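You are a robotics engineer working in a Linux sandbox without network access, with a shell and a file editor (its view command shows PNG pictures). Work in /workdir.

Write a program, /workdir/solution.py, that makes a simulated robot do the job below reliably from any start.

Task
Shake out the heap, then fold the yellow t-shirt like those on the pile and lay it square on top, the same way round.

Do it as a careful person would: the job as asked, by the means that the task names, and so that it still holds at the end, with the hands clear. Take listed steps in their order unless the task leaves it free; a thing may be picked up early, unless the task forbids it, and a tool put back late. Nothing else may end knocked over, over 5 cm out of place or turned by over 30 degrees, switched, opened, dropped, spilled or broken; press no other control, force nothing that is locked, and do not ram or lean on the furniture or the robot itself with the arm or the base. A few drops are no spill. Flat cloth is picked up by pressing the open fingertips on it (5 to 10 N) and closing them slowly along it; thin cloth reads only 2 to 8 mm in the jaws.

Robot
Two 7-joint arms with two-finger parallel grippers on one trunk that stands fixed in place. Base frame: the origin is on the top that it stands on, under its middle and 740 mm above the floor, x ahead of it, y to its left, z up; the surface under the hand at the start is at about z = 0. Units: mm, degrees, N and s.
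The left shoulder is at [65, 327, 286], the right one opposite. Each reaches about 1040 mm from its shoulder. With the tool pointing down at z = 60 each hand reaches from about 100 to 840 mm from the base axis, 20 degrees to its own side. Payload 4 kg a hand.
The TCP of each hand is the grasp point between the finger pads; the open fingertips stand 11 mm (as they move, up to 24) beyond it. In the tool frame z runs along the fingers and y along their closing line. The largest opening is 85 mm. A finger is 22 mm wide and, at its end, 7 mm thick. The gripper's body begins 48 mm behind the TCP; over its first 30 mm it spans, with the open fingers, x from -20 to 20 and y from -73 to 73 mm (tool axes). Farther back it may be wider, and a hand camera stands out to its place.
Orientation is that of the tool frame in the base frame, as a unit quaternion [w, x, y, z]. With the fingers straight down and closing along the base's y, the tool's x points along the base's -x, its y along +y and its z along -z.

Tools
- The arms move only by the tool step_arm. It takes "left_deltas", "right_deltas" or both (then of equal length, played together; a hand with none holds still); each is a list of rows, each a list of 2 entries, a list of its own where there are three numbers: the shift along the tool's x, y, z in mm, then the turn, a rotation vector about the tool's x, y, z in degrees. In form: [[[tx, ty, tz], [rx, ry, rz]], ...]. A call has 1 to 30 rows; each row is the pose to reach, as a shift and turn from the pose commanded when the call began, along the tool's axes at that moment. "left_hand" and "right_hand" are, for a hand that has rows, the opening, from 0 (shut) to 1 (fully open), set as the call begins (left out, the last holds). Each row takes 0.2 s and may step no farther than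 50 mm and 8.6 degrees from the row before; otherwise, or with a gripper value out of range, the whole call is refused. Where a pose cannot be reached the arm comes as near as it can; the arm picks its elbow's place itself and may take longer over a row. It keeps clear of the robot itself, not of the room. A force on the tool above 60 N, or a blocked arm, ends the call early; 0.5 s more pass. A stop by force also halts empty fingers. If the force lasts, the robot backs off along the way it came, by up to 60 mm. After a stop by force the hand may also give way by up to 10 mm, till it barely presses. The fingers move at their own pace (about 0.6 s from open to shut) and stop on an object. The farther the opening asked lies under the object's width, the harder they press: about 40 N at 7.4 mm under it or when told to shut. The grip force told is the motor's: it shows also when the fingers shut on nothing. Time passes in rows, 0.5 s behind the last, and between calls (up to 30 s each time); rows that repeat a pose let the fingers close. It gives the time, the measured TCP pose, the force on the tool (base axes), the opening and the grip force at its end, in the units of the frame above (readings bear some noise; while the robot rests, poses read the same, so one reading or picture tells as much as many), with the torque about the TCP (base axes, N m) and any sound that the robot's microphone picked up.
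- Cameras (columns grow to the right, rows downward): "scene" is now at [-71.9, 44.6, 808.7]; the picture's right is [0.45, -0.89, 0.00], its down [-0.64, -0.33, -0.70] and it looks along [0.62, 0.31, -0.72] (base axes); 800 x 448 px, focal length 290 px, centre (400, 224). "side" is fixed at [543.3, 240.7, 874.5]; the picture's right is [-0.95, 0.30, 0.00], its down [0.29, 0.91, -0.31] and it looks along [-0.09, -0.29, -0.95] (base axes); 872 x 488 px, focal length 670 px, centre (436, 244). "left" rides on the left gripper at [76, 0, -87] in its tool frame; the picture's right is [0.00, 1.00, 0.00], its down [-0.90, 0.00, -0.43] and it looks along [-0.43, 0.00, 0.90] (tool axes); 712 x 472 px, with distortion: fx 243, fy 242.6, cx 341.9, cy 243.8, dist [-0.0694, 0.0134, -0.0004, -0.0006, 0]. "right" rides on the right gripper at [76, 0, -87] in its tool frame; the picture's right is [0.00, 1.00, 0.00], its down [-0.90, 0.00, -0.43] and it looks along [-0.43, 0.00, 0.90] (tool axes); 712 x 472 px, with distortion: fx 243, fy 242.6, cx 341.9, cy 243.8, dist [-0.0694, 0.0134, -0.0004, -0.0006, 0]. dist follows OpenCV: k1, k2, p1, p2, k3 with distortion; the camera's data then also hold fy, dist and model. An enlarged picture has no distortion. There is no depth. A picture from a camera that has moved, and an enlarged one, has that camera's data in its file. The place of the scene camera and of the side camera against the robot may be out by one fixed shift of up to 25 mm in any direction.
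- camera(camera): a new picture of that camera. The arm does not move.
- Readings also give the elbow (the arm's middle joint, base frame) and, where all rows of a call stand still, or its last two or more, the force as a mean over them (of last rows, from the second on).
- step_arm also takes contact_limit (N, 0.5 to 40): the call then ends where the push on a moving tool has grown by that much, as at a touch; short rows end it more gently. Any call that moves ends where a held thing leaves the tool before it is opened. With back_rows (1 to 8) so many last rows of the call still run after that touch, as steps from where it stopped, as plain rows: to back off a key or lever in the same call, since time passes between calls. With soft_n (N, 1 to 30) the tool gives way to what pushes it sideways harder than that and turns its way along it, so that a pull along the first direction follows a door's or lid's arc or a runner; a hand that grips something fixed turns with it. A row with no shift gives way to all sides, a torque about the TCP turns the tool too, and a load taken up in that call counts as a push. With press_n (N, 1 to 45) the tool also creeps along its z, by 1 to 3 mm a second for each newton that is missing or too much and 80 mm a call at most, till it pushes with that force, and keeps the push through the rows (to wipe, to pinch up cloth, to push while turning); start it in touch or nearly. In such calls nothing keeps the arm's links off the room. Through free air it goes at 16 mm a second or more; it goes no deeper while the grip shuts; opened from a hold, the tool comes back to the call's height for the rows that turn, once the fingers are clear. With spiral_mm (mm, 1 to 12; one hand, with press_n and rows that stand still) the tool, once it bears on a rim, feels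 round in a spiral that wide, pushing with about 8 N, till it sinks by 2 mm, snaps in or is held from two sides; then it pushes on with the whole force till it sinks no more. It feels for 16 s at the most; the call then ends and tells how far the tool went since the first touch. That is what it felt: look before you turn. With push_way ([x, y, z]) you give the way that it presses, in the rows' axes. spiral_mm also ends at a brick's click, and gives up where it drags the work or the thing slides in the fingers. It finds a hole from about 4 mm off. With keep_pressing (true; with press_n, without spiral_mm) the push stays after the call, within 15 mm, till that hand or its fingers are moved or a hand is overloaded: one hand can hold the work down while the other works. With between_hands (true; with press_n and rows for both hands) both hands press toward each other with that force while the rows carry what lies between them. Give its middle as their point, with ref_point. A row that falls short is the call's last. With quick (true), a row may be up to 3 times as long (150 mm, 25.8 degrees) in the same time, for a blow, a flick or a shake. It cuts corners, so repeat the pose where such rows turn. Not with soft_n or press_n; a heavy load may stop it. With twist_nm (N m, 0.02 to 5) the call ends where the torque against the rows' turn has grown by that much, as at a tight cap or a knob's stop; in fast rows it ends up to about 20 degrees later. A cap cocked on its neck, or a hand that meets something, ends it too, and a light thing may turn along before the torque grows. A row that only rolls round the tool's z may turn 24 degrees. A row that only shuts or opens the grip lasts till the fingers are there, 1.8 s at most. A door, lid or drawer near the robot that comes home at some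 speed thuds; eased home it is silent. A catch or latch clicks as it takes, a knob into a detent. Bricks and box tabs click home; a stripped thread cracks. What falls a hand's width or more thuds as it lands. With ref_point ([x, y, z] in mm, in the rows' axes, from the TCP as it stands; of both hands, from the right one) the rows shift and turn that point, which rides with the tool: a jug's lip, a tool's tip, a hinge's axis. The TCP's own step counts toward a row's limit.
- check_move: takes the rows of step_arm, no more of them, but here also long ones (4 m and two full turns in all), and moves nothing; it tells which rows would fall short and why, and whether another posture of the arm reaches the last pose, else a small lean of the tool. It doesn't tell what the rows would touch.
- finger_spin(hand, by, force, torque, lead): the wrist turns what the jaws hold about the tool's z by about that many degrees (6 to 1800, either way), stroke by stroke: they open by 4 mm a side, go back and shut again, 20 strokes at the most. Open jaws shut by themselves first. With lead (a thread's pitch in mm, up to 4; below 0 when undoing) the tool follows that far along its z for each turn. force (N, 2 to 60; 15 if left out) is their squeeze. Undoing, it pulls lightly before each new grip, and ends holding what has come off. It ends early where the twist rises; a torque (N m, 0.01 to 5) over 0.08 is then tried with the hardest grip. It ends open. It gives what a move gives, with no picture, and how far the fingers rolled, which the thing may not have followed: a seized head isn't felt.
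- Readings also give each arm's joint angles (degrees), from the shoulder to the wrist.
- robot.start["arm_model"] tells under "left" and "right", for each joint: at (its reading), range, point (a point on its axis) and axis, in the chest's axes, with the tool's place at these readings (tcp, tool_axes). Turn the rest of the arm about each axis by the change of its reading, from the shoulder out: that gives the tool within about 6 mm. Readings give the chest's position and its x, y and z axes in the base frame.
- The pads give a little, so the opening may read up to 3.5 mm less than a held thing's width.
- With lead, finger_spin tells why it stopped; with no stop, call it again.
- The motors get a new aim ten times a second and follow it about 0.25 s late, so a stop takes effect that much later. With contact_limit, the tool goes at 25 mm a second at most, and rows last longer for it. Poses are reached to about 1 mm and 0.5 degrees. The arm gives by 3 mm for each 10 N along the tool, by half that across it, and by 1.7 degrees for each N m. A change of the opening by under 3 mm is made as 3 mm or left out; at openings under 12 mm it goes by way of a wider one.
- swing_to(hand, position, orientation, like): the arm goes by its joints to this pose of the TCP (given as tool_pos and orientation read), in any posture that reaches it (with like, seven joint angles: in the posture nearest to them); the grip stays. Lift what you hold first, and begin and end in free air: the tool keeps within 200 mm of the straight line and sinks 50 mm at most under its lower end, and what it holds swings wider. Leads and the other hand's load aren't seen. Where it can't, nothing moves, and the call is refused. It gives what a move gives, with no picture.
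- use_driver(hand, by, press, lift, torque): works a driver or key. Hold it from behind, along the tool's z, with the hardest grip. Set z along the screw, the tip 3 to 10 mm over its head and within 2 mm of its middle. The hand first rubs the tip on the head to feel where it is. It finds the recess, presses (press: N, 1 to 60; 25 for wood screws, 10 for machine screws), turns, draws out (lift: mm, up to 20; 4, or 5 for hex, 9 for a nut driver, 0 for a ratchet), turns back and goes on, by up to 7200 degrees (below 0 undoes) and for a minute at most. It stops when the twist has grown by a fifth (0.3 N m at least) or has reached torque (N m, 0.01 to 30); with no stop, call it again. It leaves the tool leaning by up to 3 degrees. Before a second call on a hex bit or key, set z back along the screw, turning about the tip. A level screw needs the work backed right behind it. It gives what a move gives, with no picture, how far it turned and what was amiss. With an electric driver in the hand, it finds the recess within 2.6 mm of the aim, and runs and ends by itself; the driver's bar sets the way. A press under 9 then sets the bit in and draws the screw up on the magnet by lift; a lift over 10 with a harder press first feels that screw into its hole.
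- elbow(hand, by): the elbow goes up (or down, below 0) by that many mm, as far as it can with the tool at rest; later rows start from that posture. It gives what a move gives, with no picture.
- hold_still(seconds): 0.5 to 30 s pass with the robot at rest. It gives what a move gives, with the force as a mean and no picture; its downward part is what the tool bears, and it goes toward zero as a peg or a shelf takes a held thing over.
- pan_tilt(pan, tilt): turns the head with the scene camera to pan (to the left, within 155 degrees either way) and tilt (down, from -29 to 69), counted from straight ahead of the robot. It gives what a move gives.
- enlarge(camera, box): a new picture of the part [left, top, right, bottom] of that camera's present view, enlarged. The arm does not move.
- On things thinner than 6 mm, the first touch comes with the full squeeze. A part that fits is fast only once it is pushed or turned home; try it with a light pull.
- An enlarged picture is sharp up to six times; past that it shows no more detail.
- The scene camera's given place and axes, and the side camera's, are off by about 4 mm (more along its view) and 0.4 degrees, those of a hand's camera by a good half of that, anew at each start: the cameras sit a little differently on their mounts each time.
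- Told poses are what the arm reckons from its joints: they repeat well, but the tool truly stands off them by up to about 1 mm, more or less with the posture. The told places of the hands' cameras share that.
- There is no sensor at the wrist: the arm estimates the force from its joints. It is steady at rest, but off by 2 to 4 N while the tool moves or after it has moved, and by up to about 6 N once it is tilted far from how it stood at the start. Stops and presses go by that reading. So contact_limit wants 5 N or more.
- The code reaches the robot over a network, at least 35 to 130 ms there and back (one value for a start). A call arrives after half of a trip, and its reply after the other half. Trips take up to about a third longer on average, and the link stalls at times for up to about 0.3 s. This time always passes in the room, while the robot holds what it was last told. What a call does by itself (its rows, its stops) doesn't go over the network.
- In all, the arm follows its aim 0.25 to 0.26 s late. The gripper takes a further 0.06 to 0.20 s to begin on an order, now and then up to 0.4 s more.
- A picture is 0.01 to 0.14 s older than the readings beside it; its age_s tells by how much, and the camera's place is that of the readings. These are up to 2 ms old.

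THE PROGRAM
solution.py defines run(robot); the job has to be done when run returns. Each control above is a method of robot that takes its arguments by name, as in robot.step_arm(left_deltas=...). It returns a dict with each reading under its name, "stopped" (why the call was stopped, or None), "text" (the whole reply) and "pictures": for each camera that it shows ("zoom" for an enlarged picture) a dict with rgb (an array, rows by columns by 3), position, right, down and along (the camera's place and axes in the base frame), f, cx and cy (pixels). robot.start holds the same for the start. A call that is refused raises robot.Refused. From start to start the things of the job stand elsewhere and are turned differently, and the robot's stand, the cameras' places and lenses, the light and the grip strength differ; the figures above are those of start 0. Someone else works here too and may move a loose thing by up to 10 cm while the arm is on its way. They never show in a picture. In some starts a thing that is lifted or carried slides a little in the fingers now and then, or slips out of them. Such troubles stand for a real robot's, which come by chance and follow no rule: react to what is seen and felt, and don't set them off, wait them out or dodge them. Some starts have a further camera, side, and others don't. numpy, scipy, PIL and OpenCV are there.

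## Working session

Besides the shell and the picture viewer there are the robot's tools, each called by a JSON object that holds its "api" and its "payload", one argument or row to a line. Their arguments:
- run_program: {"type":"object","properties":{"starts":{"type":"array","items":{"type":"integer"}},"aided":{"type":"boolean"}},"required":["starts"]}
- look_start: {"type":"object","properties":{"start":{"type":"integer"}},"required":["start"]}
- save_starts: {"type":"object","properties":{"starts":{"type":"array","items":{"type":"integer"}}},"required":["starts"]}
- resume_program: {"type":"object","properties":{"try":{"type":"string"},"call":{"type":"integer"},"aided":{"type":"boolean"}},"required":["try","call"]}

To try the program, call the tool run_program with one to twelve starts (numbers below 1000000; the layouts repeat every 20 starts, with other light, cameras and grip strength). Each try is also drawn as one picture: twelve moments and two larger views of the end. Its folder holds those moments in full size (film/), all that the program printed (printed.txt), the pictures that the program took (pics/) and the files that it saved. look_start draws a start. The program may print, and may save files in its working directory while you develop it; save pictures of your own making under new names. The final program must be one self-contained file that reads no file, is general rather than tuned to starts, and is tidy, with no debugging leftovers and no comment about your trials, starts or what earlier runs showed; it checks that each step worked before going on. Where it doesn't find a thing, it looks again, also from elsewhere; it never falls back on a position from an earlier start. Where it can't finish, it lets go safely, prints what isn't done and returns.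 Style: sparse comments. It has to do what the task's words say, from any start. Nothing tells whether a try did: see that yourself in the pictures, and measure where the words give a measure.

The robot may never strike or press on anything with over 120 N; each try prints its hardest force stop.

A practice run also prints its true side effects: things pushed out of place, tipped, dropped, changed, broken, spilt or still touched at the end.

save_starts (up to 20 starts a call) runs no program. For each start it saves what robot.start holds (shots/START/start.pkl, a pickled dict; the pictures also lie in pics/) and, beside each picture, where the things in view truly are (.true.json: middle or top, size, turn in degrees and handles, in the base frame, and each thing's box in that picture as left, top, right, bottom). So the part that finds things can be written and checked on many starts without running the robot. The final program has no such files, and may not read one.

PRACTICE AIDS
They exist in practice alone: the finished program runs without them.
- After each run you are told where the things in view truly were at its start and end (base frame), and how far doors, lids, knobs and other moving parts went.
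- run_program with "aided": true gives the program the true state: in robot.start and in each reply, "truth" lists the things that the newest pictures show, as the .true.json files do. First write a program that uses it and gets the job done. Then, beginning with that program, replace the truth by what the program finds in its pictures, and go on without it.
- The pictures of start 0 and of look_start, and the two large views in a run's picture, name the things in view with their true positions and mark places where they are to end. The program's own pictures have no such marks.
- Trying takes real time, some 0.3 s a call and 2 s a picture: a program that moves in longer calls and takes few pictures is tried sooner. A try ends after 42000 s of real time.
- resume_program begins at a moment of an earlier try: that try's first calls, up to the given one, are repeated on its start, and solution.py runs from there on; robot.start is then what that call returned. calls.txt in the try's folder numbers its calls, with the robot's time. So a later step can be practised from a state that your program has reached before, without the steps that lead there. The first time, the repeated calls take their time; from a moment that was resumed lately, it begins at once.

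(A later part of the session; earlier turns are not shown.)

```bash
cd /workdir && sed -n 300,573p src/job.py; ls runs tools
```

```text
    def spread(self, lay, depth, span=None, shake=45, keep=None):
        """Shakes the held shirt out and draws it down along the frame's -x, so that it trails flat; gives the span."""
        z = depth + 45
        self.carry(lay(depth * .6, 0), z, span or self.span() - 20, lay.y)
        if span is None:
            self.shake(z, self.stretch(z), shake)
            span = self.stretch(z)
        elif shake:
            self.shake(z, span, shake)
        log('span', round(span))  #DEV
        self.go(self.pair(lay(depth + 50, 0), depth + 10, span), step=70)
        slack = span - max(span - 400, 0) / 7
        self.go(self.pair(lay(25, 0), 22, slack), self.pair(lay(0, 0), 10, slack))
        self.release([h for h in HANDS if h != keep], slide=-lay.x * 42)
        return span

    def spread_by_ends(self, keep):
        """Most often these are a sleeve and the hem's far corner. The hand that is likely to have the sleeve holds on."""
        side = 1 if keep == LEFT else -1

        def needs(lay):
            sleeve = lay(300, -side * 110)
            spots = [('lie', lay(x, side * y), weight) for x, y, weight in DIAGONAL]
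            spots += [(('pinch', OTHER[keep]), sleeve, 1), (('pinch', OTHER[keep]), lay(0, -side * 245), .1)]
            for hand, s in zip(HANDS, (1, -1)):
                spots += [(('low', hand), lay(-10, s * 255), 1), (('high', hand), lay(400, s * 255), 1), (('pinch', hand), lay(105, s * 140), .15)]
            return crossing(lay.y * 400) + crossing((lay(0, side * 250) - sleeve) * side), spots

        cost, lay = self.room.place(needs)
        log('plan ends', round(cost, 1), lay.origin, round(bearing(lay.x)), lay.sense)  #DEV
        span = self.spread(lay, 350, keep=keep)
        return Shirt(self.look(lay(160, 0)), lay, span)

    def plan(self, left, right, sense, then):
        """Where to lay the shirt by these two points, so that one of the pairs in then can be taken next; and the cost."""
        key = str((left, right, sense, then))
        hung, span = hanging(left, right), norm(left - right)
        depth = hung.local(OUTLINE)[:, 0].max()

        def needs(lay):
            def place(point):
                x, y = hung.local(point)
                return lay(abs(x) - PLEAT, y)

            pair = min(([place(p) for p in points] for points in then), key=lambda p: crossing(p[0] - p[1]))
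            spots = [('lie', place(point), weight) for point, weight in PARTS]
            for hand, s, spot in zip(HANDS, (1, -1), pair):
                spots += [(('low', hand), lay(-15, s * span / 2), 1), (('high', hand), lay(depth + 50, s * span / 2), 1), (('pinch', hand), spot, 1)]
            return crossing(lay.y * span * .8) + crossing(pair[0] - pair[1]), spots

        if key not in self.plans:
            self.plans[key] = self.room.place(needs, [sense])
        return self.plans[key]

    def reach_cost(self, left, right):
        return sum(self.room.cost(('pinch', h), xy) for h, xy in zip(HANDS, (left, right))) + crossing(left - right)

    def holds(self, shirt):
        return shirt.holds({h: self.arms.pose[h][:2] for h in self.gripping}) if shirt.fit > .8 else []

    def let_go(self, lay):
        if self.gripping:
            self.release(list(self.gripping), slide=-lay.x * 42)

    def take_pair(self, left, right, lay):
        """Pinches two holds, with the jaws across the line between them."""
        line, half = bearing(left.place - right.place), norm(left.point - right.point) / 2
        turn = wrap(bearing(lay.y) - 90) - wrap(line - 90)
        holds = {h: (hold, lay(0, s * half)) for h, hold, s in zip(HANDS, (left, right), (1, -1)) if hold.hand is None}
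        spots = {h: self.stance(h, hold.place, line + vec(0, 180), turn, later) for h, (hold, later) in holds.items()}
        flat = all(hold.flat for hold, _ in holds.values())
        self.pinch(spots, {h: hold.inward for h, (hold, _) in holds.items()}, *((3, OPENING) if flat else (5, 44)))

    def best_pair(self, shirt, face_up):
        """The two holds by which the shirt is best laid again, the frame for that, and whether it will lie face up."""
        pairs, options = [], []
        for left, right in itertools.permutations(self.holds(shirt), 2):
            hung = hanging(left.point, right.point)
            if left.hand != RIGHT and right.hand != LEFT and norm(left.point - right.point) > 295 and all(single(hung, w) for w in WAIST):
                cost = sum(self.room.cost(('pinch', h), hold.place) for h, hold in zip(HANDS, (left, right)) if hold.hand is None)
                cost += crossing(left.place - right.place) + left.flaw + right.flaw + 15 * abs(hung.y[1])
                pairs.append((cost, left, right, hung))
        for cost, left, right, hung in sorted(pairs, key=lambda pair: pair[0])[:4]:
            far = max(HEM, SLEEVE, key=lambda p: hung.local(p * [0, 1])[0])
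            for up, (a, b) in ((True, WAIST), (False, (far, far * [-1, 1]))):
                sense = hung.sense * shirt.frame.sense * (1 if up == face_up else -1)
                more, lay = self.plan(left.point, right.point, sense, [(a, b), (b, a)])
                options.append((cost + more + (0 if up else 20), left, right, lay, up))
        options.sort(key=lambda o: o[0])
        log('   pairs', *[f'{o[0]:.1f}{o[1].point}{o[2].point}{o[4]:d}' for o in options[:5]])  #DEV
        return options[0][1:] if options and options[0][0] < 45 else None

    # ---- folding

    def collar_hand(self):
        return LEFT if self.room.pile.frame.y[1] > 0 else RIGHT

    def crease(self, frame, side, x, shift=0.0):
        """Both hands' places on a line along the frame's y, x to this side of its middle."""
        top = self.collar_hand()
        return {h: frame(0, y + shift) + across(frame.y) * side * x for h, y in zip((top, OTHER[top]), ALONG_CREASE)}

    def tuck_cost(self, side):
        ends = [self.crease(self.room.pile.frame, side, x, -MIDDLE / 2) for x in (TUCK[1][0], TUCK[-1][0] + 20)]
        return sum(.2 * self.room.cost(('high', h), ends[0][h]) + .3 * self.room.cost(('low', h), ends[1][h]) for h in HANDS) + 3 * (across(self.room.pile.frame.y)[0] * side > 0)

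    def halve(self, shirt):
        """Takes the shirt up by its waist and lays it with the collar half on top; None if the hands cannot."""
        frame = shirt.frame
        left, right = sorted(WAIST, key=lambda w: -frame.place(w)[1])
        level = Frame(vec(0, MIDDLE), vec(frame.sense, 0), vec(0, 1))
        plans = []
        for side in (1, -1):
            spots = self.crease(level, side * frame.sense, SIDE_CREASE)
            cost, lay = self.plan(left, right, hanging(left, right).sense * frame.sense, [(spots[LEFT], spots[RIGHT])])
            plans.append((cost + self.tuck_cost(side), lay))
        lay = min(plans, key=lambda plan: plan[0])[1]
        log('   halve', round(self.reach_cost(frame.place(left), frame.place(right)), 1), *[round(c, 1) for c, _ in plans])  #DEV
        if lay is None or self.reach_cost(frame.place(left), frame.place(right)) > 14:
            return None
        self.let_go(shirt.lay)
        self.by_ends = False
        self.take_pair(*[Hold(w, frame.place(w), -np.sign(w[0]) * frame.x) for w in (left, right)], lay)
        self.spread(lay, MIDDLE + 3, self.span(), shake=25)
        return lay

    def stack(self, frame, length):
        """Takes both layers at one side's crease, and doubles both sides under as it lays the shirt on the pile."""
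        arms, pile = self.arms, self.room.pile
        turn = wrap(bearing(pile.frame.y) - bearing(frame.y))
        options = []
        for side, facing in itertools.product((1, -1), (0, 180)):
            starts = self.crease(frame, side, SIDE_CREASE)
            path = [(self.crease(pile.frame, side, x, -length / 2 - 1), self.room.top + z) for x, z in TUCK]
            yaws, ends = [bearing(frame.y) + facing], path[-1][0]
            cost = self.reach_cost(starts[LEFT], starts[RIGHT]) + self.tuck_cost(side)
            cost += sum((self.wrist(h, yaws, starts[h], turn, ends[h])[1] / 8) ** 2 for h in HANDS)
            spots = {h: self.stance(h, starts[h], yaws, turn, ends[h]) for h in HANDS}
            tuck = [{h: pose(at[h], z, spots[h][3] + turn) for h in HANDS} for at, z in path]
            options.append((cost, side, spots, tuck))
            options.append((cost + 6, side, spots, [{h: arms.leaning(h, p, bearing(pile.frame.x), 45) for h, p in w.items()} for w in tuck]))
        options.sort(key=lambda o: o[0])
        log('   stack', *[f'{o[0]:.1f}/{o[1]}/{o[2][LEFT][3]:.0f}' for o in options])  #DEV
        for cost, side, spots, tuck in options:
            down, up = ({h: pose(p, z, p[3], p[4:]) for h, p in spots.items()} for z in (15, 400))
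            if cost < 60 and arms.can(down, up, *tuck):
                break
        else:
            raise Lost('the hands cannot take the shirt to the pile')
        top = self.collar_hand()
        self.pinch(spots, {top: -frame.y, OTHER[top]: frame.y}, thickness=6)
        self.go(self.pair(self.middle() - across(frame.y) * side * 50, 250, self.span()), step=70)
        start, z = self.middle(), tuck[0][LEFT][2]
        goal = (tuck[0][LEFT][:2] + tuck[0][RIGHT][:2]) / 2
        self.over_pile = True
        self.go(*[self.pair(start + (goal - start) * k, z + 5, self.span(), turn * k) for k in np.linspace(0, 1, 6)], *[tuck[0]] * 4, step=70)
        self.go(tuck[1], step=40)
        self.go(*tuck[2:], step=35)
        self.release(slide=across(pile.frame.y) * side * 30, opening=28, rise=1)

    def stacked(self):
        """Whether the pile is now higher by one shirt, square, and hardly larger."""
        pile, pics = self.room.pile, self.view_pile()
        stack = find_pile(pics, self.room.inside, Pile(*pile.frame.origin, bearing(pile.frame.y), *pile.size, pile.height + 18))
        if stack is None:
            return False
        turn = wrap(bearing(stack.frame.y) - bearing(pile.frame.y))
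        log('stack', pile.frame.local(stack.frame.origin), round(turn, 1), stack.size, stack.height, 'mark', stack.frame.local(stack.mark), 'out', round(stack.sticking_out))  #DEV
        return True  #DEV
        return (stack.height > pile.height + 10 and abs(turn) < 10 and (stack.size < pile.size + 40).all()
                and abs(stack.frame.local(stack.mark)[0]) < 22 and stack.sticking_out < 18)

    # ---- the whole job

    def take_anywhere(self):
        """Takes the shirt from wherever it lies; tells whether by an end."""
        if self.over_pile:
            self.over_pile, centre = False, self.room.pile.frame.origin
            if len(Sight(self.view(centre), self.room, centre, 10).points) < 1000:
                self.take_off_pile()
                return False
        return self.take_corner(self.search())

    def shake_out(self, at_end):
        """From a hold by one hand, gets two far ends of the shirt into the hands, and lays it out by them."""
        (hand,) = self.gripping
        if not at_end:
            self.take_tail(400)
            self.release([hand])
            hand = OTHER[hand]
        self.by_ends, self.over_pile = True, False
        self.take_tail(620)
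        shirt = self.spread_by_ends(hand)
        return shirt, shirt.face_up(False)

    def advance(self, shirt, face_up):
        """One more step from the way the shirt lies; gives the way it lies then, or None once it is on the pile."""
        log('shirt fit', round(shirt.fit, 2), *shirt.grips, 'up', face_up, *[f'{h.point}{h.hand or ("" if h.flat else "e")}' for h in self.holds(shirt)])  #DEV
        if shirt.fit > .8 and shirt.waist_lies_clear() and face_up:
            lay = self.halve(shirt)
            if lay is not None:
                self.measure_pile()
                halved = Halved(self.look(lay(100, 0), 6), lay)
                if halved.neat():
                    return self.stack(halved.frame, halved.length)
                shirt = Shirt(halved.sight, lay, 2 * BODY - 40)
                face_up = shirt.face_up(False)
        choice = self.best_pair(shirt, face_up)
        if choice is None:
            corners = [hold for hold in self.holds(shirt) if hold.flaw < 3.5]
            if any(hold.hand and hold.flaw < 1.5 for hold in corners):
                return self.shake_out(True)
            self.let_go(shirt.lay)
            return self.shake_out(self.take_corner(shirt.sight, [hold for hold in corners if hold.flat]))
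        left, right, lay, up = choice
        if not (left.hand or right.hand):
            self.let_go(shirt.lay)
        depth = hanging(left.point, right.point).local(OUTLINE)[:, 0].max()
        self.take_pair(left, right, lay)
        span = self.spread(lay, depth, self.span() if left.flat and right.flat else None)
        shirt = Shirt(self.look(lay(depth / 2, 0)), lay, span)
        return shirt, shirt.face_up(up and not face_up)

    def recover(self):
        """Brings the arms back to their usual posture, with at most one of them holding the shirt."""
        arms = self.arms
        self.gripping = {h for h in self.gripping if arms.width(h) > 1}
        if len(self.gripping) == 2:
            hand = max(HANDS, key=lambda h: abs(arms.now[h + '_joint angles'][2]))
            self.gripping.remove(hand)
            arms.move(grip={hand: 60})
        for hand in HANDS:
            arms.move({hand: arms.at(hand, z=max(arms.pose[hand][2], 280))}, step=70)
            if not arms.settle(hand, 30):
                arms.move({hand: self.rest(hand)}, step=70)
                arms.settle(hand, 30)

    def work(self):
        heap = Sight(self.survey()[1:], self.room, (450, 0), 35, 700).points
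        self.feel_pile()
        while self.arms.now['time'] < PATIENCE:
            try:
                if len(heap) > 1000:
                    heap, centre = [], heap.mean(0)
                    self.take_heap(centre)
                state = self.shake_out(self.by_ends if self.gripping else self.take_anywhere())
                while state is not None and self.arms.now['time'] < PATIENCE:
                    state = self.advance(*state)
                if state is None and self.stacked():
                    return
            except (Lost, self.arms.robot.Refused) as trouble:
                log('LOST', trouble)  #DEV
                self.recover()
        raise Stuck('the shirt is not folded and stacked')

    def withdraw(self):
        """Puts down whatever is still held, and takes the hands clear one after the other."""
        arms, held = self.arms, list(self.gripping)
        self.gripping = set()
        if held:
            arms.move({h: arms.at(h, z=120) for h in held}, contact_limit=15)
            arms.move(grip={h: 60 for h in held})
        for hand in HANDS:
            arms.move({hand: arms.at(hand, z=max(arms.pose[hand][2], 250))}, {hand: self.rest(hand)}, step=100)


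def run(robot):
    robot = Logged(robot)  #DEV
    folder = Folder(robot)
    try:
        folder.work()
    except Stuck as trouble:
        print('Not done:', trouble)
    folder.withdraw()
runs:
002_start0
003_start0
003_start15
003_start4
003_start8
004_start0
004_start1
004_start10
004_start11
004_start12
004_start13
004_start15
004_start18
004_start2
004_start3
004_start7
004_start9
005_start0
005_start1
005_start2
005_start3
005_start4
005_start5
005_start6
005_start7
005_start8
005_start9
006_start14
006_start16
006_start18
006_start19
006_start26
006_start36
007_start0
007_start12
007_start18
007_start2
007_start4
007_start7
008_start0
009_start0
010_start0
011_start100
011_start101
011_start103
011_start105
011_start106
011_start109
012_start120
012_start124
012_start129
012_start136
013_start124
013_start129
014_start120
014_start124
014_start129
014_start132
014_start136
014_start137
015_start140
015_start141
015_start142

tools:
brief.sh
coll.py
crop.py
drift.py
emu.py
env.py
fits.py
geo.py
layouts.py
lays.py
looks.py
mock.py
plans.py
reach.py
sheet.py
sim.py
simx.py
t_lay.py
t_mock.py
t_pile.py
t_table.py
tables.pkl
tails.py
tops.py
```

```bash
cd /workdir && cat tools/looks.py && for s in 120 124 129 132 136 137; do echo == $s; grep -v '^  #' runs/014_start$s/log.txt | grep -v 'sight\|TRUE' | cut -c1-190; done
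```

```text
"looks.py out [r= h= cols=] start...: top view of every look after a lay"
import sys,glob,re,numpy as np,cv2; sys.path[:0]=['/workdir','/workdir/tools']
import solution as S; from tops import pic,top; from sheet import sheet
def index(run):
    L=open(f'/workdir/runs/{run}/log.txt').read().split('\n')
    P=sorted(f.split('/')[-1][:3] for f in glob.glob(f'/workdir/runs/{run}/pics/*.png') if '/000_' not in f)
    cams=[i for i,l in enumerate(L) if re.match(r'  #\d+ (camera|enlarge)',l)]
    return L,dict(zip(cams,P))
if __name__=='__main__':
    o=dict(r=1.9,h=400,cols=4,key='look/view'); ims=[]; lab=[]
    for a in sys.argv[2:]:
        if '=' in a: k,v=a.split('='); o[k]=v; continue
        L,P=index(a); n=0
        for i,l in enumerate(L):
            if o['key'] in l:
                ns=[]; j=i+1
                while j<len(L) and (j in P or 'TRUE' in L[j]):
                    if j in P: ns.append(P[j])
                    j+=1
                m=next(filter(None,(re.search(r'sight \d+ \[\s*(\S+)\s+(\S+)\]',x) for x in L[j:j+8])),None)
                if not m or not ns or 'not where' in ' '.join(L[j:j+2]): continue
                ims.append(top([pic(a,n) for n in ns],[float(m[1]),float(m[2])],float(o['h']),float(o['r']),4)); lab.append(a[9:]+' '+l.split()[1]+' '+','.join(ns))
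    cv2.imwrite(sys.argv[1],sheet(ims,int(o['cols']),ims[0].shape[1],lab))
== 120
pile [335. 371.] 149 [195. 221.] 44.0 table [662. 280. 712. 530.] 45.0
felt [335. 371.  41.] [ 0. -0.  0.]
LOST a hand did not get there
plan ends 0.5 [580.  20.] 170 -1.0
span 530
   ink 0
shirt fit 0.96 [243. 367.] [-159.   19.] up False [-245.  361.] [-195.  390.] [135. 421.] [-135.  421.] [-159.   19.]right
   waist [False, False] [0.27, 0.0, 0.0, 0.0, 0.79, 0.23, 0.0, 1.0]
   pairs 11.6[135. 421.][-245.  361.]1 14.5[135. 421.][-195.  390.]1 21.5[-245.  361.][-159.   19.]1 31.4[135. 421.][-245.  361.]0 34.2[135. 421.][-195.  390.]0
span 385
   ink 1650
shirt fit 0.93 [195. 394.] [-237.  370.] up True [-155.   21.] [245. 361.]e
   waist [True, True] [0.11, 0.01, 0.0, 0.11, 0.89, 0.19, 0.0, 1.0]
   halve 0.0 3.4 6.2
span 280
pile now [333. 372.] 147.0 [205. 228.] 26.0
   ink 1800
   halved [339. -65.] 64 length 242 mark 57.0 sides [173. 174.] [0.95, 1.0, 0.04, 0.052]
   stack 3.7/1/64 6.6/-1/64 6.6/-1/-116 9.0/1/-116 9.7/1/64 12.6/-1/64 12.6/-1/-116 15.0/1/-116
LOST a hand did not get there
LOST the shirt is not where it was laid
LOST the shirt is not where it was laid
LOST the shirt is not where it was laid
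LOST the shirt is not where it was laid
LOST the shirt is not where it was laid
LOST the shirt is not where it was laid
LOST the shirt is not where it was laid
== 124
pile [188. 133.] 107 [198. 223.] 36.0 table [464. 274. 644. 530.] 45.0
felt [190. 133.  41.] [ 0. -1.  0.]
plan ends 4.9 [310.  90.] -35 1.0
LOST a hand did not get there
LOST a hand did not get there
plan ends 4.9 [310.  90.] -35 1.0
span 160
   ink 1
shirt fit 0.73 [159. 205.] [153.  19.] up False
   pairs
plan ends 4.9 [310.  90.] -35 1.0
span 454
   ink 0
shirt fit 0.9 [159. 205.] [-213.  382.] up True [-155.   21.] [159. 205.]left [-245.  361.]e
   waist [False, False] [0.36, 0.06, 0.1, 0.0, 0.81, 0.0, 0.04, 0.42]
   pairs 43.4[-155.   21.][-245.  361.]1 44.0[-245.  361.][-155.   21.]1 63.7[-155.   21.][-245.  361.]0 94.8[-245.  361.][-155.   21.]0
span 398
LOST a hand did not get there
plan ends 6.0 [310. -90.] -5 1.0
span 530
   ink 1
shirt fit 0.92 [219. 379.] [-135.   19.] up False [135. 421.] [-135.  421.] [245. 361.]e [-135.   19.]right
   waist [False, False] [0.29, 0.0, 0.0, 0.0, 1.0, 0.06, 0.0, 1.0]
   pairs 17.9[245. 361.][-135.  421.]1 42.8[245. 361.][-135.  421.]0 98.5[-135.  421.][245. 361.]1 114.0[-135.  421.][245. 361.]0
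REFUSED it found no way there; nothing moved
span 424
   ink 3
== 129
pile [320. 517.] 130 [200. 223.] 40 table [760. 418. 612. 380.] 45.0
felt [320. 517.  40.] [1. 0. 1.]
plan ends 1.9 [230. 200.] -5 1.0
span 478
   ink 11
shirt fit 0.98 [225. 322.] [-213.  382.] up False [-155.   21.] [225. 322.]left [-245.  361.]e
   waist [False, True] [0.2, 0.0, 0.0, 0.89, 1.0, 0.0, 0.0, 0.93]
   pairs 28.3[-155.   21.][-245.  361.]1 58.3[-245.  361.][-155.   21.]1 65.2[-155.   21.][-245.  361.]0 79.8[-245.  361.][-155.   21.]0
span 404
   ink 964
shirt fit 0.98 [129.  19.] [195. 394.] up True [-155.   21.] [245. 361.]e
   waist [False, True] [0.04, 0.0, 0.0, 0.0, 1.0, 0.17, 0.0, 0.92]
   pairs
plan ends 1.9 [230. 200.] -5 1.0
span 530
   ink 1077
shirt fit 0.91 [159.  61.] [-165.  409.] up True [135. 421.] [159.  61.]left
   waist [False, False] [0.45, 0.01, 0.0, 0.0, 0.0, 0.49, 0.89, 0.72]
   pairs
plan ends 2.4 [300. 180.] -25 1.0
span 530
   ink 280
shirt fit 0.91 [153.  19.] [-165.  409.] up True [195. 390.] [135. 421.] [-165.  409.]right
   waist [False, False] [0.4, 0.01, 0.0, 0.3, 0.0, 0.6, 0.91, 0.57]
   pairs 17.3[195. 390.][-165.  409.]1 18.5[135. 421.][-165.  409.]1 37.8[195. 390.][-165.  409.]0 41.5[135. 421.][-165.  409.]0
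span 398
   ink 1259
== 132
pile [333. 274.] 113 [202. 231.] 28.0 table [658. 268. 708. 532.] 45.0
felt [334. 273.  40.] [ 0. -1.  2.]
plan ends 0.9 [ 270. -110.] 25 1.0
span 530
   ink 479
shirt fit 0.94 [219. 379.] [-159.   19.] up True [-245.  361.] [-195.  390.] [-135.  421.] [219. 379.]left [-155.   21.]e
   waist [False, False] [0.32, 0.0, 0.0, 0.0, 1.0, 0.0, 0.0, 0.58]
   pairs 5.4[219. 379.][-245.  361.]1 8.4[219. 379.][-195.  390.]1 15.8[219. 379.][-135.  421.]1 23.8[219. 379.][-245.  361.]0 28.0[-245.  361.][-155.   21.]1
span 481
LOST a hand did not get there
REFUSED it found no way there; nothing moved
REFUSED it found no way there; nothing moved
plan ends 0.7 [ 280. -120.] 25 1.0
span 530
   ink 71
shirt fit 0.96 [153.  19.] [-213.  382.] up False [245. 361.] [195. 390.] [135. 421.] [155.  21.]e [-213.  382.]right
   waist [False, False] [0.31, 0.0, 0.0, 1.0, 0.0, 0.0, 1.0, 0.59]
   pairs 4.5[245. 361.][-213.  382.]1 8.4[195. 390.][-213.  382.]1 14.8[135. 421.][-213.  382.]1 26.1[245. 361.][-213.  382.]0 29.4[155.  21.][245. 361.]1
span 478
   ink 7
shirt fit 0.95 [240. 346.] [-243.  352.] up True [155.  21.] [245. 361.]e [-245.  361.]e
   waist [False, True] [0.21, 0.0, 0.0, 1.0, 1.0, 0.0, 0.0, 1.0]
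   pairs 6.3[245. 361.][-245.  361.]1 27.9[245. 361.][-245.  361.]0 36.9[155.  21.][245. 361.]1 43.2[245. 361.][155.  21.]1 62.9[245. 361.][155.  21.]0
LOST the cloth slipped out
plan ends 0.9 [ 270. -110.] 25 1.0
span 511
   ink 1
== 136
pile [ 448. -186.] 47 [199. 224.] 36.0 table [470. 644. 328. 662.] 45.0
felt [ 450. -186.   40.] [-0. -0.  2.]
plan ends 4.1 [ 210. -270.] 0 1.0
span 530
   ink 275
shirt fit 0.87 [219. 379.] [-135.   19.] up True [-245.  361.] [-195.  390.] [135. 421.] [219. 379.]left [-155.   21.]e
   waist [False, False] [0.29, 0.0, 0.0, 0.0, 1.0, 0.62, 0.0, 0.24]
   pairs 17.4[219. 379.][-245.  361.]1 30.5[219. 379.][-195.  390.]1 31.7[219. 379.][-245.  361.]0 32.5[135. 421.][-245.  361.]1 43.1[135. 421.][-245.  361.]0
span 494
   ink 132
shirt fit 0.91 [219. 379.] [-243.  352.] up False [155.  21.]
   waist [True, True] [0.15, 0.02, 0.02, 1.0, 0.0, 0.0, 1.0, 0.26]
   pairs
plan ends 4.1 [ 210. -270.] 0 1.0
span 530
   ink 956
shirt fit 0.85 [153.  19.] [-243.  352.] up True [135. 421.] [153.  19.]left [-245.  361.]e
   waist [False, False] [0.24, 0.01, 0.0, 0.43, 0.0, 0.21, 1.0, 0.95]
   pairs 65.1[135. 421.][-245.  361.]1 75.8[135. 421.][-245.  361.]0 171.8[-245.  361.][135. 421.]1 184.6[-245.  361.][135. 421.]0
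LOST the cloth could not be pinched
plan ends 4.1 [ 210. -270.] 0 1.0
span 530
   ink 934
== 137
pile [239. 153.] 141 [200. 226.] 32.0 table [460. 266. 684. 530.] 45.0
felt [239. 153.  40.] [ 1. -0.  2.]
plan ends 4.8 [ 250. -140.] 20 1.0
span 481
   ink 911
shirt fit 0.96 [219. 379.] [-135.   19.] up True [-245.  361.] [-195.  390.] [-135.  421.] [219. 379.]left [-155.   21.]e
   waist [False, False] [0.29, 0.0, 0.0, 0.0, 0.89, 0.09, 0.0, 0.51]
   pairs 11.0[219. 379.][-245.  361.]1 13.9[219. 379.][-195.  390.]1 23.4[219. 379.][-135.  421.]1 30.0[219. 379.][-245.  361.]0 36.2[219. 379.][-195.  390.]0
span 484
   ink 1124
shirt fit 0.95 [225. 322.] [-213.  382.] up True [-155.   21.]
   waist [False, True] [0.2, 0.02, 0.0, 0.36, 0.91, 0.28, 0.0, 1.0]
   pairs
plan ends 4.0 [ 260. -180.] 20 1.0
span 530
   ink 769
shirt fit 0.95 [123. 430.] [-159.   43.] up False [-159.   43.]right
   waist [False, False] [0.39, 0.03, 0.0, 0.98, 0.0, 0.0, 1.0, 0.52]
   pairs
plan ends 4.0 [ 260. -180.] 20 1.0
span 483
   ink 915
```

```bash
cd /workdir && python3 tools/looks.py v/l14.png cols=6 runs/014_start120 runs/014_start124 runs/014_start129 runs/014_start132 runs/014_start136 runs/014_start137; python3 -c "
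from PIL import Image; print(Image.open('v/l14.png').size)"
```

```text
Traceback (most recent call last):
  File "/workdir/tools/looks.py", line 13, in <module>
    L,P=index(a); n=0
        ~~~~~^^^
  File "/workdir/tools/looks.py", line 5, in index
    L=open(f'/workdir/runs/{run}/log.txt').read().split('\n')
      ~~~~^^^^^^^^^^^^^^^^^^^^^^^^^^^^^^^^
FileNotFoundError: [Errno 2] No such file or directory: '/workdir/runs/runs/014_start120/log.txt'
Traceback (most recent call last):
  File "<string>", line 2, in <module>
    from PIL import Image; print(Image.open('v/l14.png').size)
                                 ~~~~~~~~~~^^^^^^^^^^^^^
FileNotFoundError: [Errno 2] No such file or directory: 'v/l14.png'
```

```bash
cd /workdir && python3 tools/looks.py v/l14.png cols=6 r=2.4 014_start120 014_start124 014_start129 014_start132 014_start136 014_start137; python3 -c "
from PIL import Image; print(Image.open('v/l14.png').size)"
```

```text
(1998, 1665)
```

View /workdir/v/l14.png

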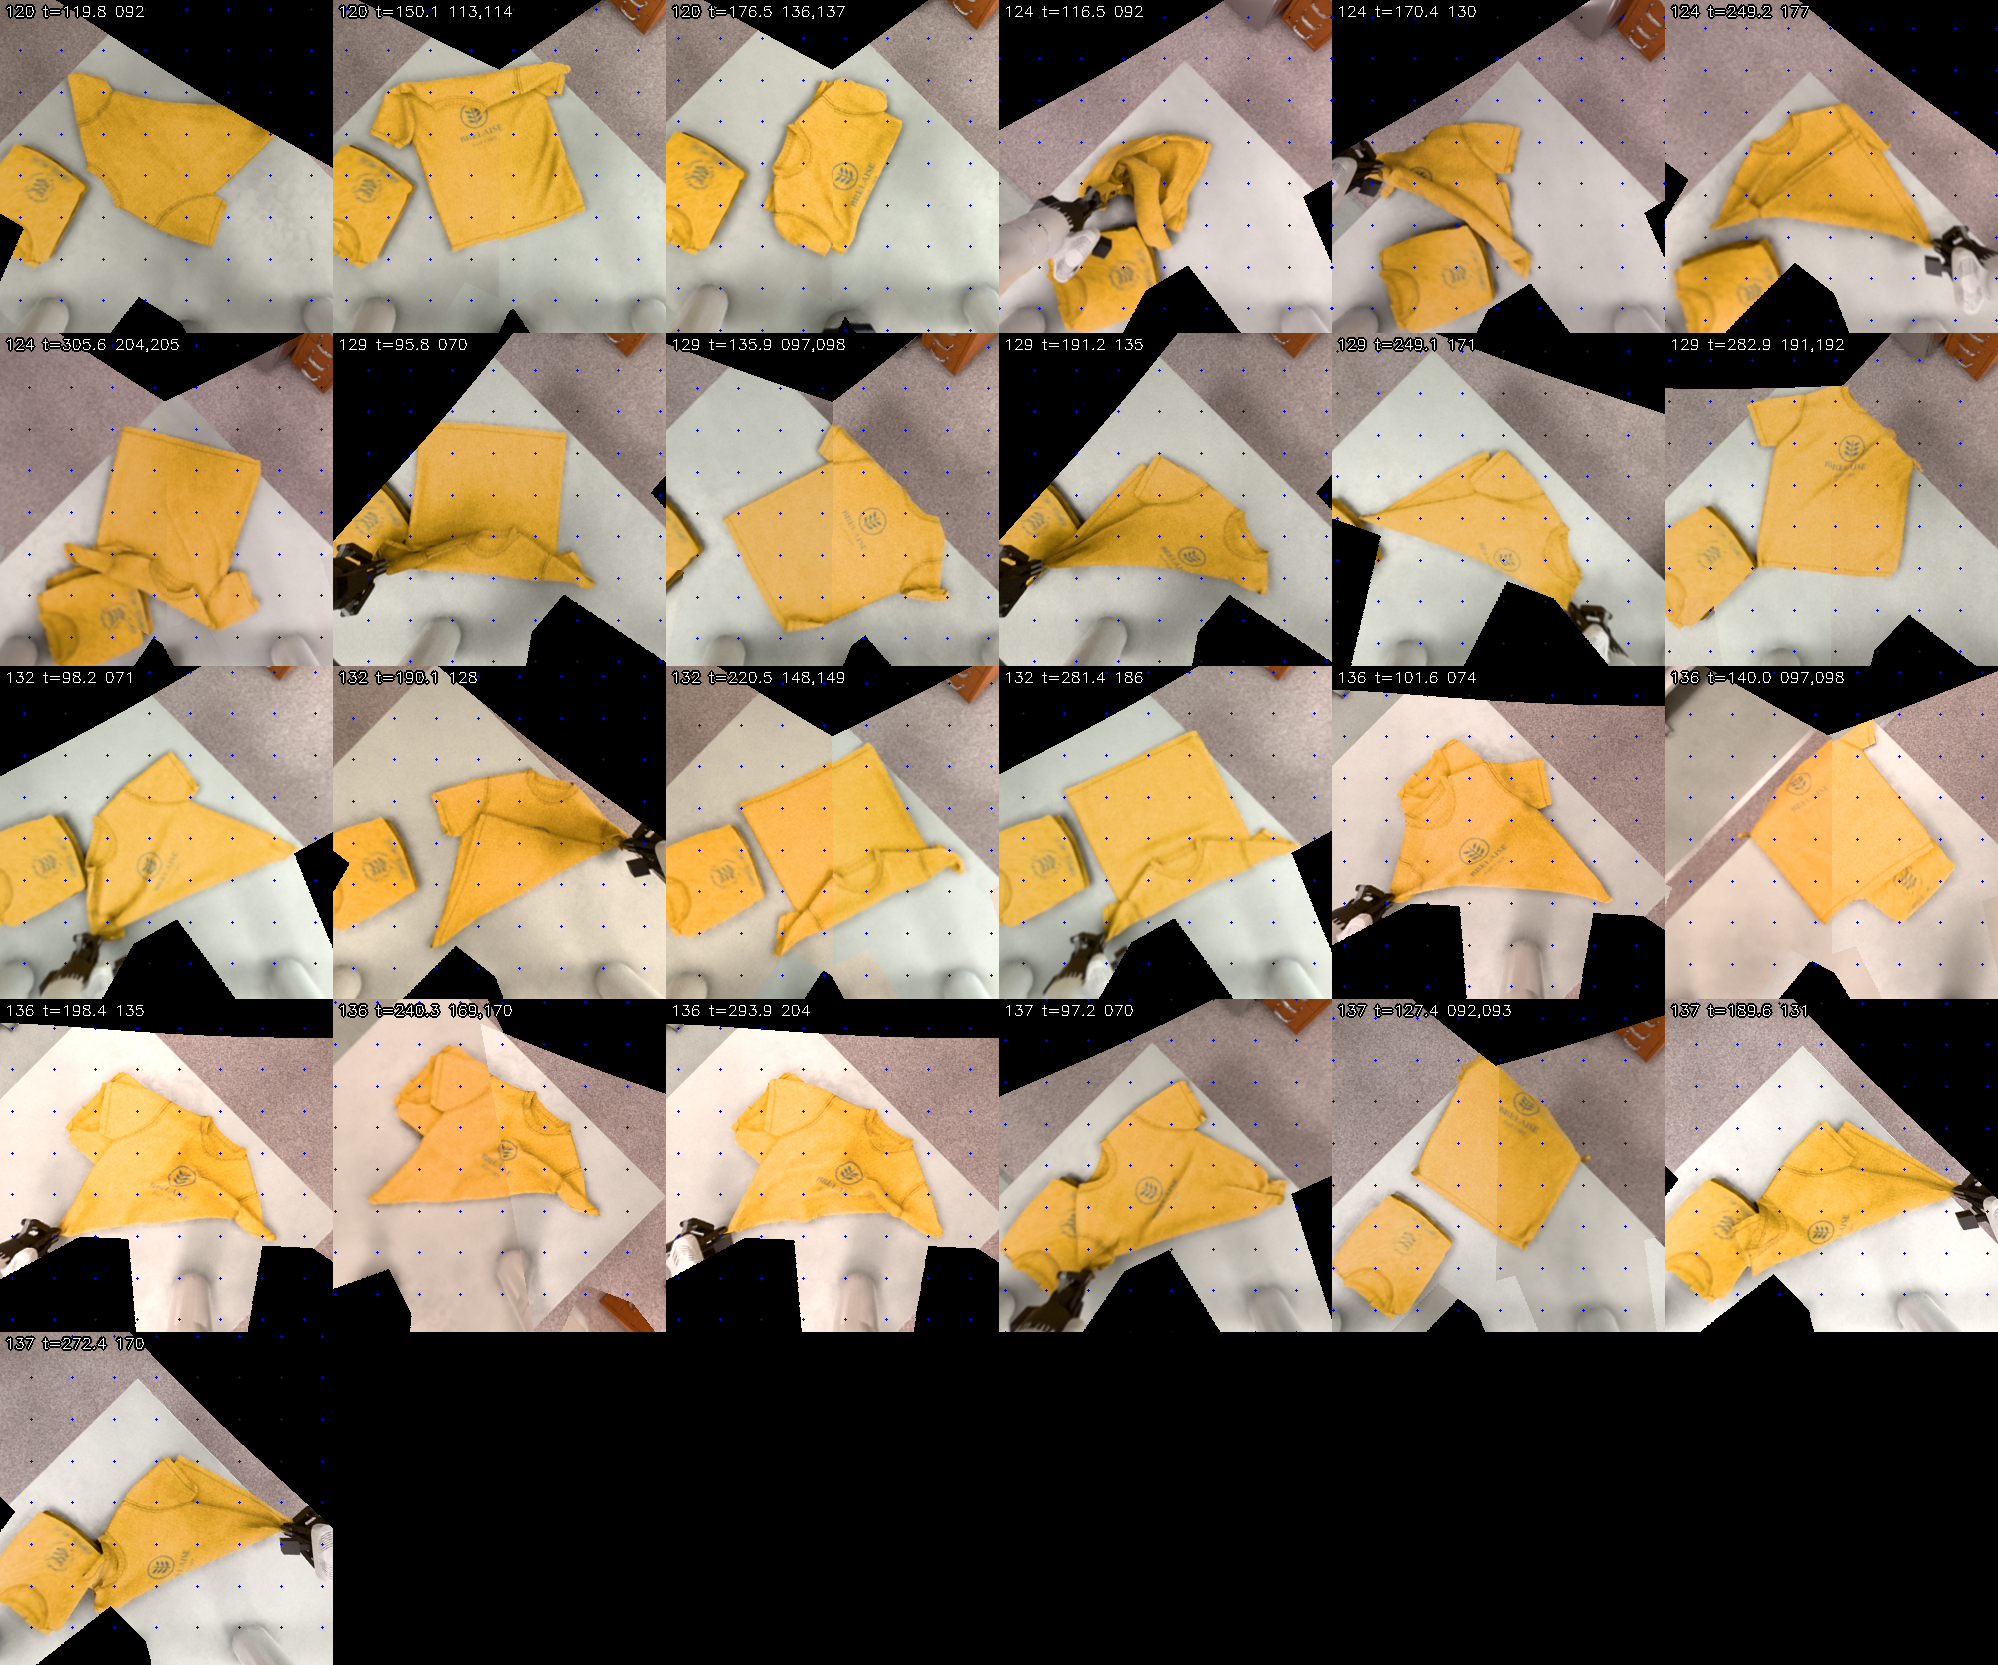

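```bash
cd /workdir && cat tools/tops.py tools/crop.py tools/coll.py tools/emu.py tools/plans.py; grep -n 'stack' runs/014_start120/log.txt | cut -c1-260
```

```text
"tops.py out run n1,n2 n3,n4 ... : merged top views (x up, y left). options c=x,y h=half r=res z= cols="
import sys,glob,json,numpy as np,cv2; sys.path[:0]=['/workdir','/workdir/tools']
import solution as S
from sheet import sheet
def pic(run,n):
    f=glob.glob(f'/workdir/runs/{run}/pics/{int(n):03d}_*.png')[0]; p=json.load(open(f[:-4]+'.json'))
    p=p.get('camera_data',p)
    for k in('position','right','down','along'): p[k]=np.array(p[k],float)
    p['rgb']=np.ascontiguousarray(cv2.imread(f)[...,::-1]); p['name']=f.split('/')[-1]; return p
def top(pics,c,h,r,z):
    g=S.Grid(c,h,r); best=np.full(g.xy.shape[:2],np.inf); im=np.zeros(g.xy.shape[:2]+(3,),np.uint8)
    for p in pics:
        rgb,seen=S.look_down(p,g,z); a=S.norm(g.xy-p['position'][:2]); t=seen&(a<best); best[t]=a[t]; im[t]=rgb[t]
    im=np.ascontiguousarray(im[::-1,::-1].transpose(1,0,2)[...,::-1])
    for k in range(-1000,1200,100):
        for j in range(-1000,1200,100):
            cv2.circle(im,(int((c[1]+h-j)/r),int((c[0]+h-k)/r)),1,(255,0,0),-1)
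    return im
def pairs(run):
    L=sorted(f.split('/')[-1] for f in glob.glob(f'/workdir/runs/{run}/pics/*.png')); out=[]
    for a,b in zip(L,L[1:]):
        if 'left' in a and 'right' in b and int(b[:3])==int(a[:3])+1 and pic(run,a[:3])['position'][2]>300: out.append((a[:3],b[:3]))
    return out
if __name__=='__main__':
    o=dict(c='420,30',h=380,r=1.3,z=4,cols=3); ims=[]; lab=[]
    for a in sys.argv[2:]:
        if '=' in a: k,v=a.split('='); o[k]=v; continue
        if '_start' in a: run=a; continue
        for ns in (pairs(run)[2:] if a=='all' else [pairs(run)[int(a)]] if a[0]=='-' else [a.split(',')]):
            ims.append(top([pic(run,n) for n in ns],[float(v) for v in o['c'].split(',')],float(o['h']),float(o['r']),float(o['z']))); lab.append(run[4:]+' '+','.join(ns))
    cv2.imwrite(sys.argv[1],sheet(ims,int(o['cols']),ims[0].shape[1],lab))
"crop.py out run x,y,z half cols n1 n2 ...: crops round a place"
import sys,cv2,numpy as np; sys.path[:0]=['/workdir','/workdir/tools']
import solution as S; from tops import pic; from sheet import sheet
out,run,c,half,cols,*ns=sys.argv[1:]; c=np.array(c.split(','),float); ims=[]
for n in ns:
    if '_start' in n: run=n; continue
    p=pic(run,n); u,v=S.project(p,c); r=float(half)*p['f']/((c-p['position'])@p['along']); k=200/r
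    ims.append(cv2.warpAffine(p['rgb'][...,::-1],np.array([[k,0,200-k*u],[0,k,170-k*v]]),(400,340),flags=cv2.INTER_CUBIC))
cv2.imwrite(out,sheet(ims,int(cols),400,[n for n in ns if '_start' not in n]))
import sys,re; sys.path[:0]=['/workdir/tools']
from emu import *
def parts(a,q):
    p,R,P,_=a.fk(q); z=R[:,2]; L=lambda A,B,n=12:A+(B-A)*np.linspace(0,1,n)[:,None]
    return dict(upper=L(P[1],P[3]),fore=L(P[3],P[5]),wrist=L(P[5],p-z*150),body=L(p-z*150,p-z*50),cam=L(p+R@[76,0,-87],p+R@[60,0,-140],4),jaw=L(p+R@[0,-55,-50],p+R@[0,55,-50],5))
def gaps(A,q):
    a,b=parts(A['left'],q['left']),parts(A['right'],q['right'])
    return {(i,j):np.linalg.norm(a[i][:,None]-b[j],axis=2).min() for i in a for j in b}
if __name__=='__main__':
    free={}; hit=[]
    for run in ('015_start140','015_start141','015_start142'):
        start,rec,A=load(run)
        for name,kw,L in rec:
            if 'time' in L and name!='check_move': last=L
            if name!='check_move': continue
            tr={h:[] for h in A}
            for h in A: play(A[h],np.radians(last[h+'_joint angles']),kw[h+'_deltas'],trace=tr[h])
            m=re.search(r'short: row (\d+)[^(]*\(row (\d+): (.*?); short by ([\d.]+)',L['text']); n=int(m[1])-1 if m else len(tr['left'])
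            big=max(np.abs(np.diff(tr[h],axis=0)).max() for h in A)
            G=[gaps(A,{h:np.radians(tr[h][i]) for h in A}) for i in range(len(tr['left']))]
            if big>14: continue
            for g in G[:n]:
                for k,v in g.items(): free.setdefault(tuple(sorted(k)),[]).append(v)
            if m and 'other arm' in m[3]: hit.append((m[4],sorted((round(v),k[0]+'-'+k[1]) for k,v in G[int(m[2])-1].items())[:3]))
    print({'-'.join(k):np.sort(v)[:3].round().tolist() for k,v in free.items() if min(v)<150})
    for h in hit: print(h)
    for l,r in (([-13,21,-13,140,7,34,-153],[61,59,0,53,0,69,86]),([28,37,2,28,-11,114,91],[22,24,-21,63,11,98,17]),([76,28,9,28,-5,98,-61],[-3,26,0,30,-4,101,159])):
        print(sorted((round(v),k) for k,v in gaps(A,{'left':np.radians(l),'right':np.radians(r)}).items())[:4])
import sys,pickle,numpy as np,cv2; sys.path[:0]=['/workdir/src']
from lib0 import Arm,Rot
np.set_printoptions(precision=0,suppress=True,linewidth=200)
def load(run):
    start,rec=pickle.load(open(f'/workdir/runs/{run}/rec.pkl','rb'))
    A={h:Arm(start['arm_model'][h],np.array(start['chest position'])) for h in('left','right')}
    return start,rec,A
def moves(run):
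    start,rec,A=load(run); last=start
    for name,kw,L in rec:
        if 'time' not in L or name=='check_move': continue
        if name=='step_arm':
            for h in A:
                if h+'_deltas' in kw: yield A[h],h,np.radians(last[h+'_joint angles']),kw[h+'_deltas'],np.radians(L[h+'_joint angles']),L,L['time']-last['time']
        last=L
def play(a,q0,rows,sub=2,trace=None):
    p,R=a.fk(q0)[:2]; q=q0.copy(); t0,r0=np.zeros(3),Rot.identity()
    for t,r in rows:
        t=np.array(t); r=Rot.from_rotvec(r,degrees=True)
        for k in np.arange(1,sub+1)/sub:
            q,e=a.ik(p+R@(t0+k*(t-t0)),Rot.from_matrix(R)*r0*Rot.from_rotvec(k*(r0.inv()*r).as_rotvec()),q)
        t0,r0=t,r
        if trace is not None: trace.append(np.degrees(q))
    return q
import sys,time,numpy as np,cv2; sys.path[:0]=['/workdir','/workdir/tools']
import solution as S
from lays import room,R
from sheet import sheet
import os; os.chdir('/tmp'); S.log=lambda *a:None
class Stop(Exception): pass
ims=[]; H=dict(hem=S.HEM,sleeve=S.SLEEVE,shoulder=S.SHOULDER); M=np.array([-1,1]); k=.27
for i in map(int,sys.argv[2:] or range(20)):
  F=S.Folder(R); F.room=room(i); F.note_pile(F.room.pile); P=F.room.pile
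  px=lambda p:np.round(np.c_[170-np.atleast_2d(p)[:,1]*k,260-np.atleast_2d(p)[:,0]*k]).astype(np.int32)
  g=np.stack(np.meshgrid(np.arange(340),np.arange(280)),-1); xy=np.dstack([(260-g[...,1])/k,(170-g[...,0])/k]); row=[]
  for mode in sys.argv[1]:
    im=np.full((280,340,3),60,np.uint8); im[F.room.inside(xy)>0]=230; im[P.distance(xy)<0]=(40,190,240)
    cv2.line(im,*map(tuple,px([P.frame(0,0),P.frame(0,115)])),(0,0,0),2)
    for b in(*F.room.bases.values(),(0,0)): cv2.circle(im,tuple(px(b)[0]),12,(90,90,90),-1)
    txt=mode; W=S.WAIST; then=[(W[0],W[1]),(W[1],W[0])]
    def draw(l,r,c,f,col):
        global txt
        txt+=f' {c:.0f}'
        if f:
            o=S.hanging(l,r).local(S.OUTLINE); o[:,0]=abs(o[:,0])-19; cv2.polylines(im,[px(f.place(o))],True,col,1)
            for s,cc in((1,(0,160,0)),(-1,(160,0,160))): cv2.circle(im,tuple(px(f(0,s*S.norm(l-r)/2))[0]),3,cc,-1)
    if mode=='e':
        place=F.room.place; got=[]
        def spy(*a,**k): r=place(*a,**k); got.append(r); raise Stop
        F.room.place=spy
        try: F.spread_by_ends()
        except Stop: draw(H['sleeve'],H['sleeve']*M,*got[-1],(0,0,255))
        for h,col in(('left',(0,160,0)),('right',(160,0,160))):
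            F.gripping={h}
            try: F.take_tail(620)
            except Stop: c,f=got[-1]; txt+=f' {h[0]}{c:.0f}'; cv2.arrowedLine(im,*map(tuple,px([f(0,0),f(0,470)])),col,1,tipLength=.05)
        del F.room.place
    elif mode=='w':
      for sense,col in((1,(0,0,255)),(-1,(255,0,0))):
        l,r=W; fs=sense*S.hanging(l,r).sense; best=[]
        for side in(1,-1):
            sp=F.crease(S.Frame(S.vec(0,S.MIDDLE),S.vec(1,0),S.vec(0,1)),side*fs,S.SIDE_CREASE); c,f=F.plan(l,r,sense,[(sp['left'],sp['right'])]); best.append((c+F.tuck_cost(side),c,f,side))
        _,c,f,side=min(best,key=lambda b:b[0]); draw(l,r,c,f,col); txt+='+-'[side<0]
      txt+=f' t{F.tuck_cost(1):.0f},{F.tuck_cost(-1):.0f}'
    else:
        l,r={'s':(H['sleeve'],H['sleeve']*M),'h':(H['hem'],H['hem']*M),'o':(H['shoulder'],H['shoulder']*M),'d':(H['hem'],H['sleeve']),'D':(H['sleeve'],H['hem'])}[mode]
        for sense,col in((1,(0,0,255)),(-1,(255,0,0))): draw(l,r,*F.plan(l,r,sense,then),col)
    cv2.putText(im,f'{i}: '+txt,(4,18),0,.55,(255,255,255),2); ims.append(im); row.append(txt)
  print(i,row)
cv2.imwrite('/workdir/v/plans.png',sheet(ims[:30],5,340))
138:   stack 3.7/1/64 6.6/-1/64 6.6/-1/-116 9.0/1/-116 9.7/1/64 12.6/-1/64 12.6/-1/-116 15.0/1/-116
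140:  #114 t=180.1 stack/pinch 6 L[322. 155. 264.] F[-1. -1.  0.] w37.6 q[ 35.   4.   2. 111.   0.  65. -98.] R[247.   2. 264.] F[-0.  1. -2.] w38.4 q[ 72.  12.  13. 101.  -3.  67.   7.]  
141:  #115 t=181.9 stack/pinch 6 L[321. 155.  31.] F[ 0. -0.  0.] w38.0 q[ 34.  32.   1. 131.  -1.  17. -97.] R[247.   1.  31.] F[0. 1. 0.] w38.8 q[ 66.  36.   8. 119. -11.  26.  14.]  
142:  #116 t=182.9 stack/pinch 2 L[322. 154.  27.] F[1. 0. 3.] w38.0 q[ 34.  33.   0. 131.  -2.  16. -96.] R[247.   2.  28.] F[-1.  0.  4.] w38.8 q[ 66.  37.   8. 119. -11.  25.  14.]  
143:  #117 t=184.7 stack/pinch 3 L[321. 153.  28.] F[0. 0. 9.] w6.0 q[ 34.  33.   1. 132.  -1.  15. -96.] R[248.   2.  28.] F[-0.  1.  6.] w4.8 q[ 65.  36.   7. 119. -11.  24.  15.]  
144:  #118 t=185.9 stack/pinch 1 L[320. 155.  33.] F[ 0. -0. -0.] w4.8 q[ 34.  32.   1. 131.  -2.  18. -96.] R[246.   1.  33.] F[-0.  2. -0.] w4.4 q[ 66.  36.   8. 119. -11.  26.  14.]  
145:  #119 t=188.2 advance/stack 4 L[366. 133. 274.] F[ 0. -1. -2.] w4.8 q[ 35.  10.   3. 102.  -0.  68. -96.] R[291. -19. 273.] F[-0.  0. -1.] w4.0 q[62. 13. 11. 98. -3. 69. 14.]  
146:  #120 t=192.3 advance/stack 17 L[237. 350. 448.] F[1. 0. 0.] w4.4 q[  13.  -18.   11.   95.    4.  103. -149.] R[377. 249. 449.] F[-0.  1. -1.] w4.0 q[61. 38. -1. 30.  1. 91. 85.]  
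149:  #123 t=195.2 advance/stack 7 L[347. 517. 300.] F[ 1. -0.  0.] w4.4 q[   3.    6.   41.  103.   -5.   73. -108.] R[483. 413. 295.] F[0. 1. 0.] w4.0 q[61. 57.  2. 29. -2. 57. 87.]  
152:  #126 t=199.8 advance/stack 10 L[232. 335.  83.] F[-4.  2.  5.] w4.4 q[ -13.   21.  -13.  140.    7.   34. -153.] R[374. 239.  81.] F[ 6. -0. -5.] w4.0 q[61. 59.  0. 53. -0. 69. 86.]  
155:  #129 t=200.6 stack/release 1 L[232. 335.  83.] F[ 0. -0.  0.] w27.6 q[ -13.   21.  -13.  140.    7.   33. -153.] R[374. 238.  80.] F[ 0.  0. -0.] w28.0 q[61. 59.  0. 52. -0. 69. 86.] STOP stopped in row 1 (left hand): the arm was blocked (hand on the oth
156:  #130 t=201.5 stack/release 3 L[227. 324.  84.] F[-0. -0.  0.] w27.6 q[  -8.   22.  -13.  140.    7.   35. -158.] R[355. 218.  86.] F[ 1. -1.  1.] w28.0 q[62. 54. -0. 63.  0. 63. 85.]  NOTE ['left hand out of reach, approached as far as the arm can: row 1
```

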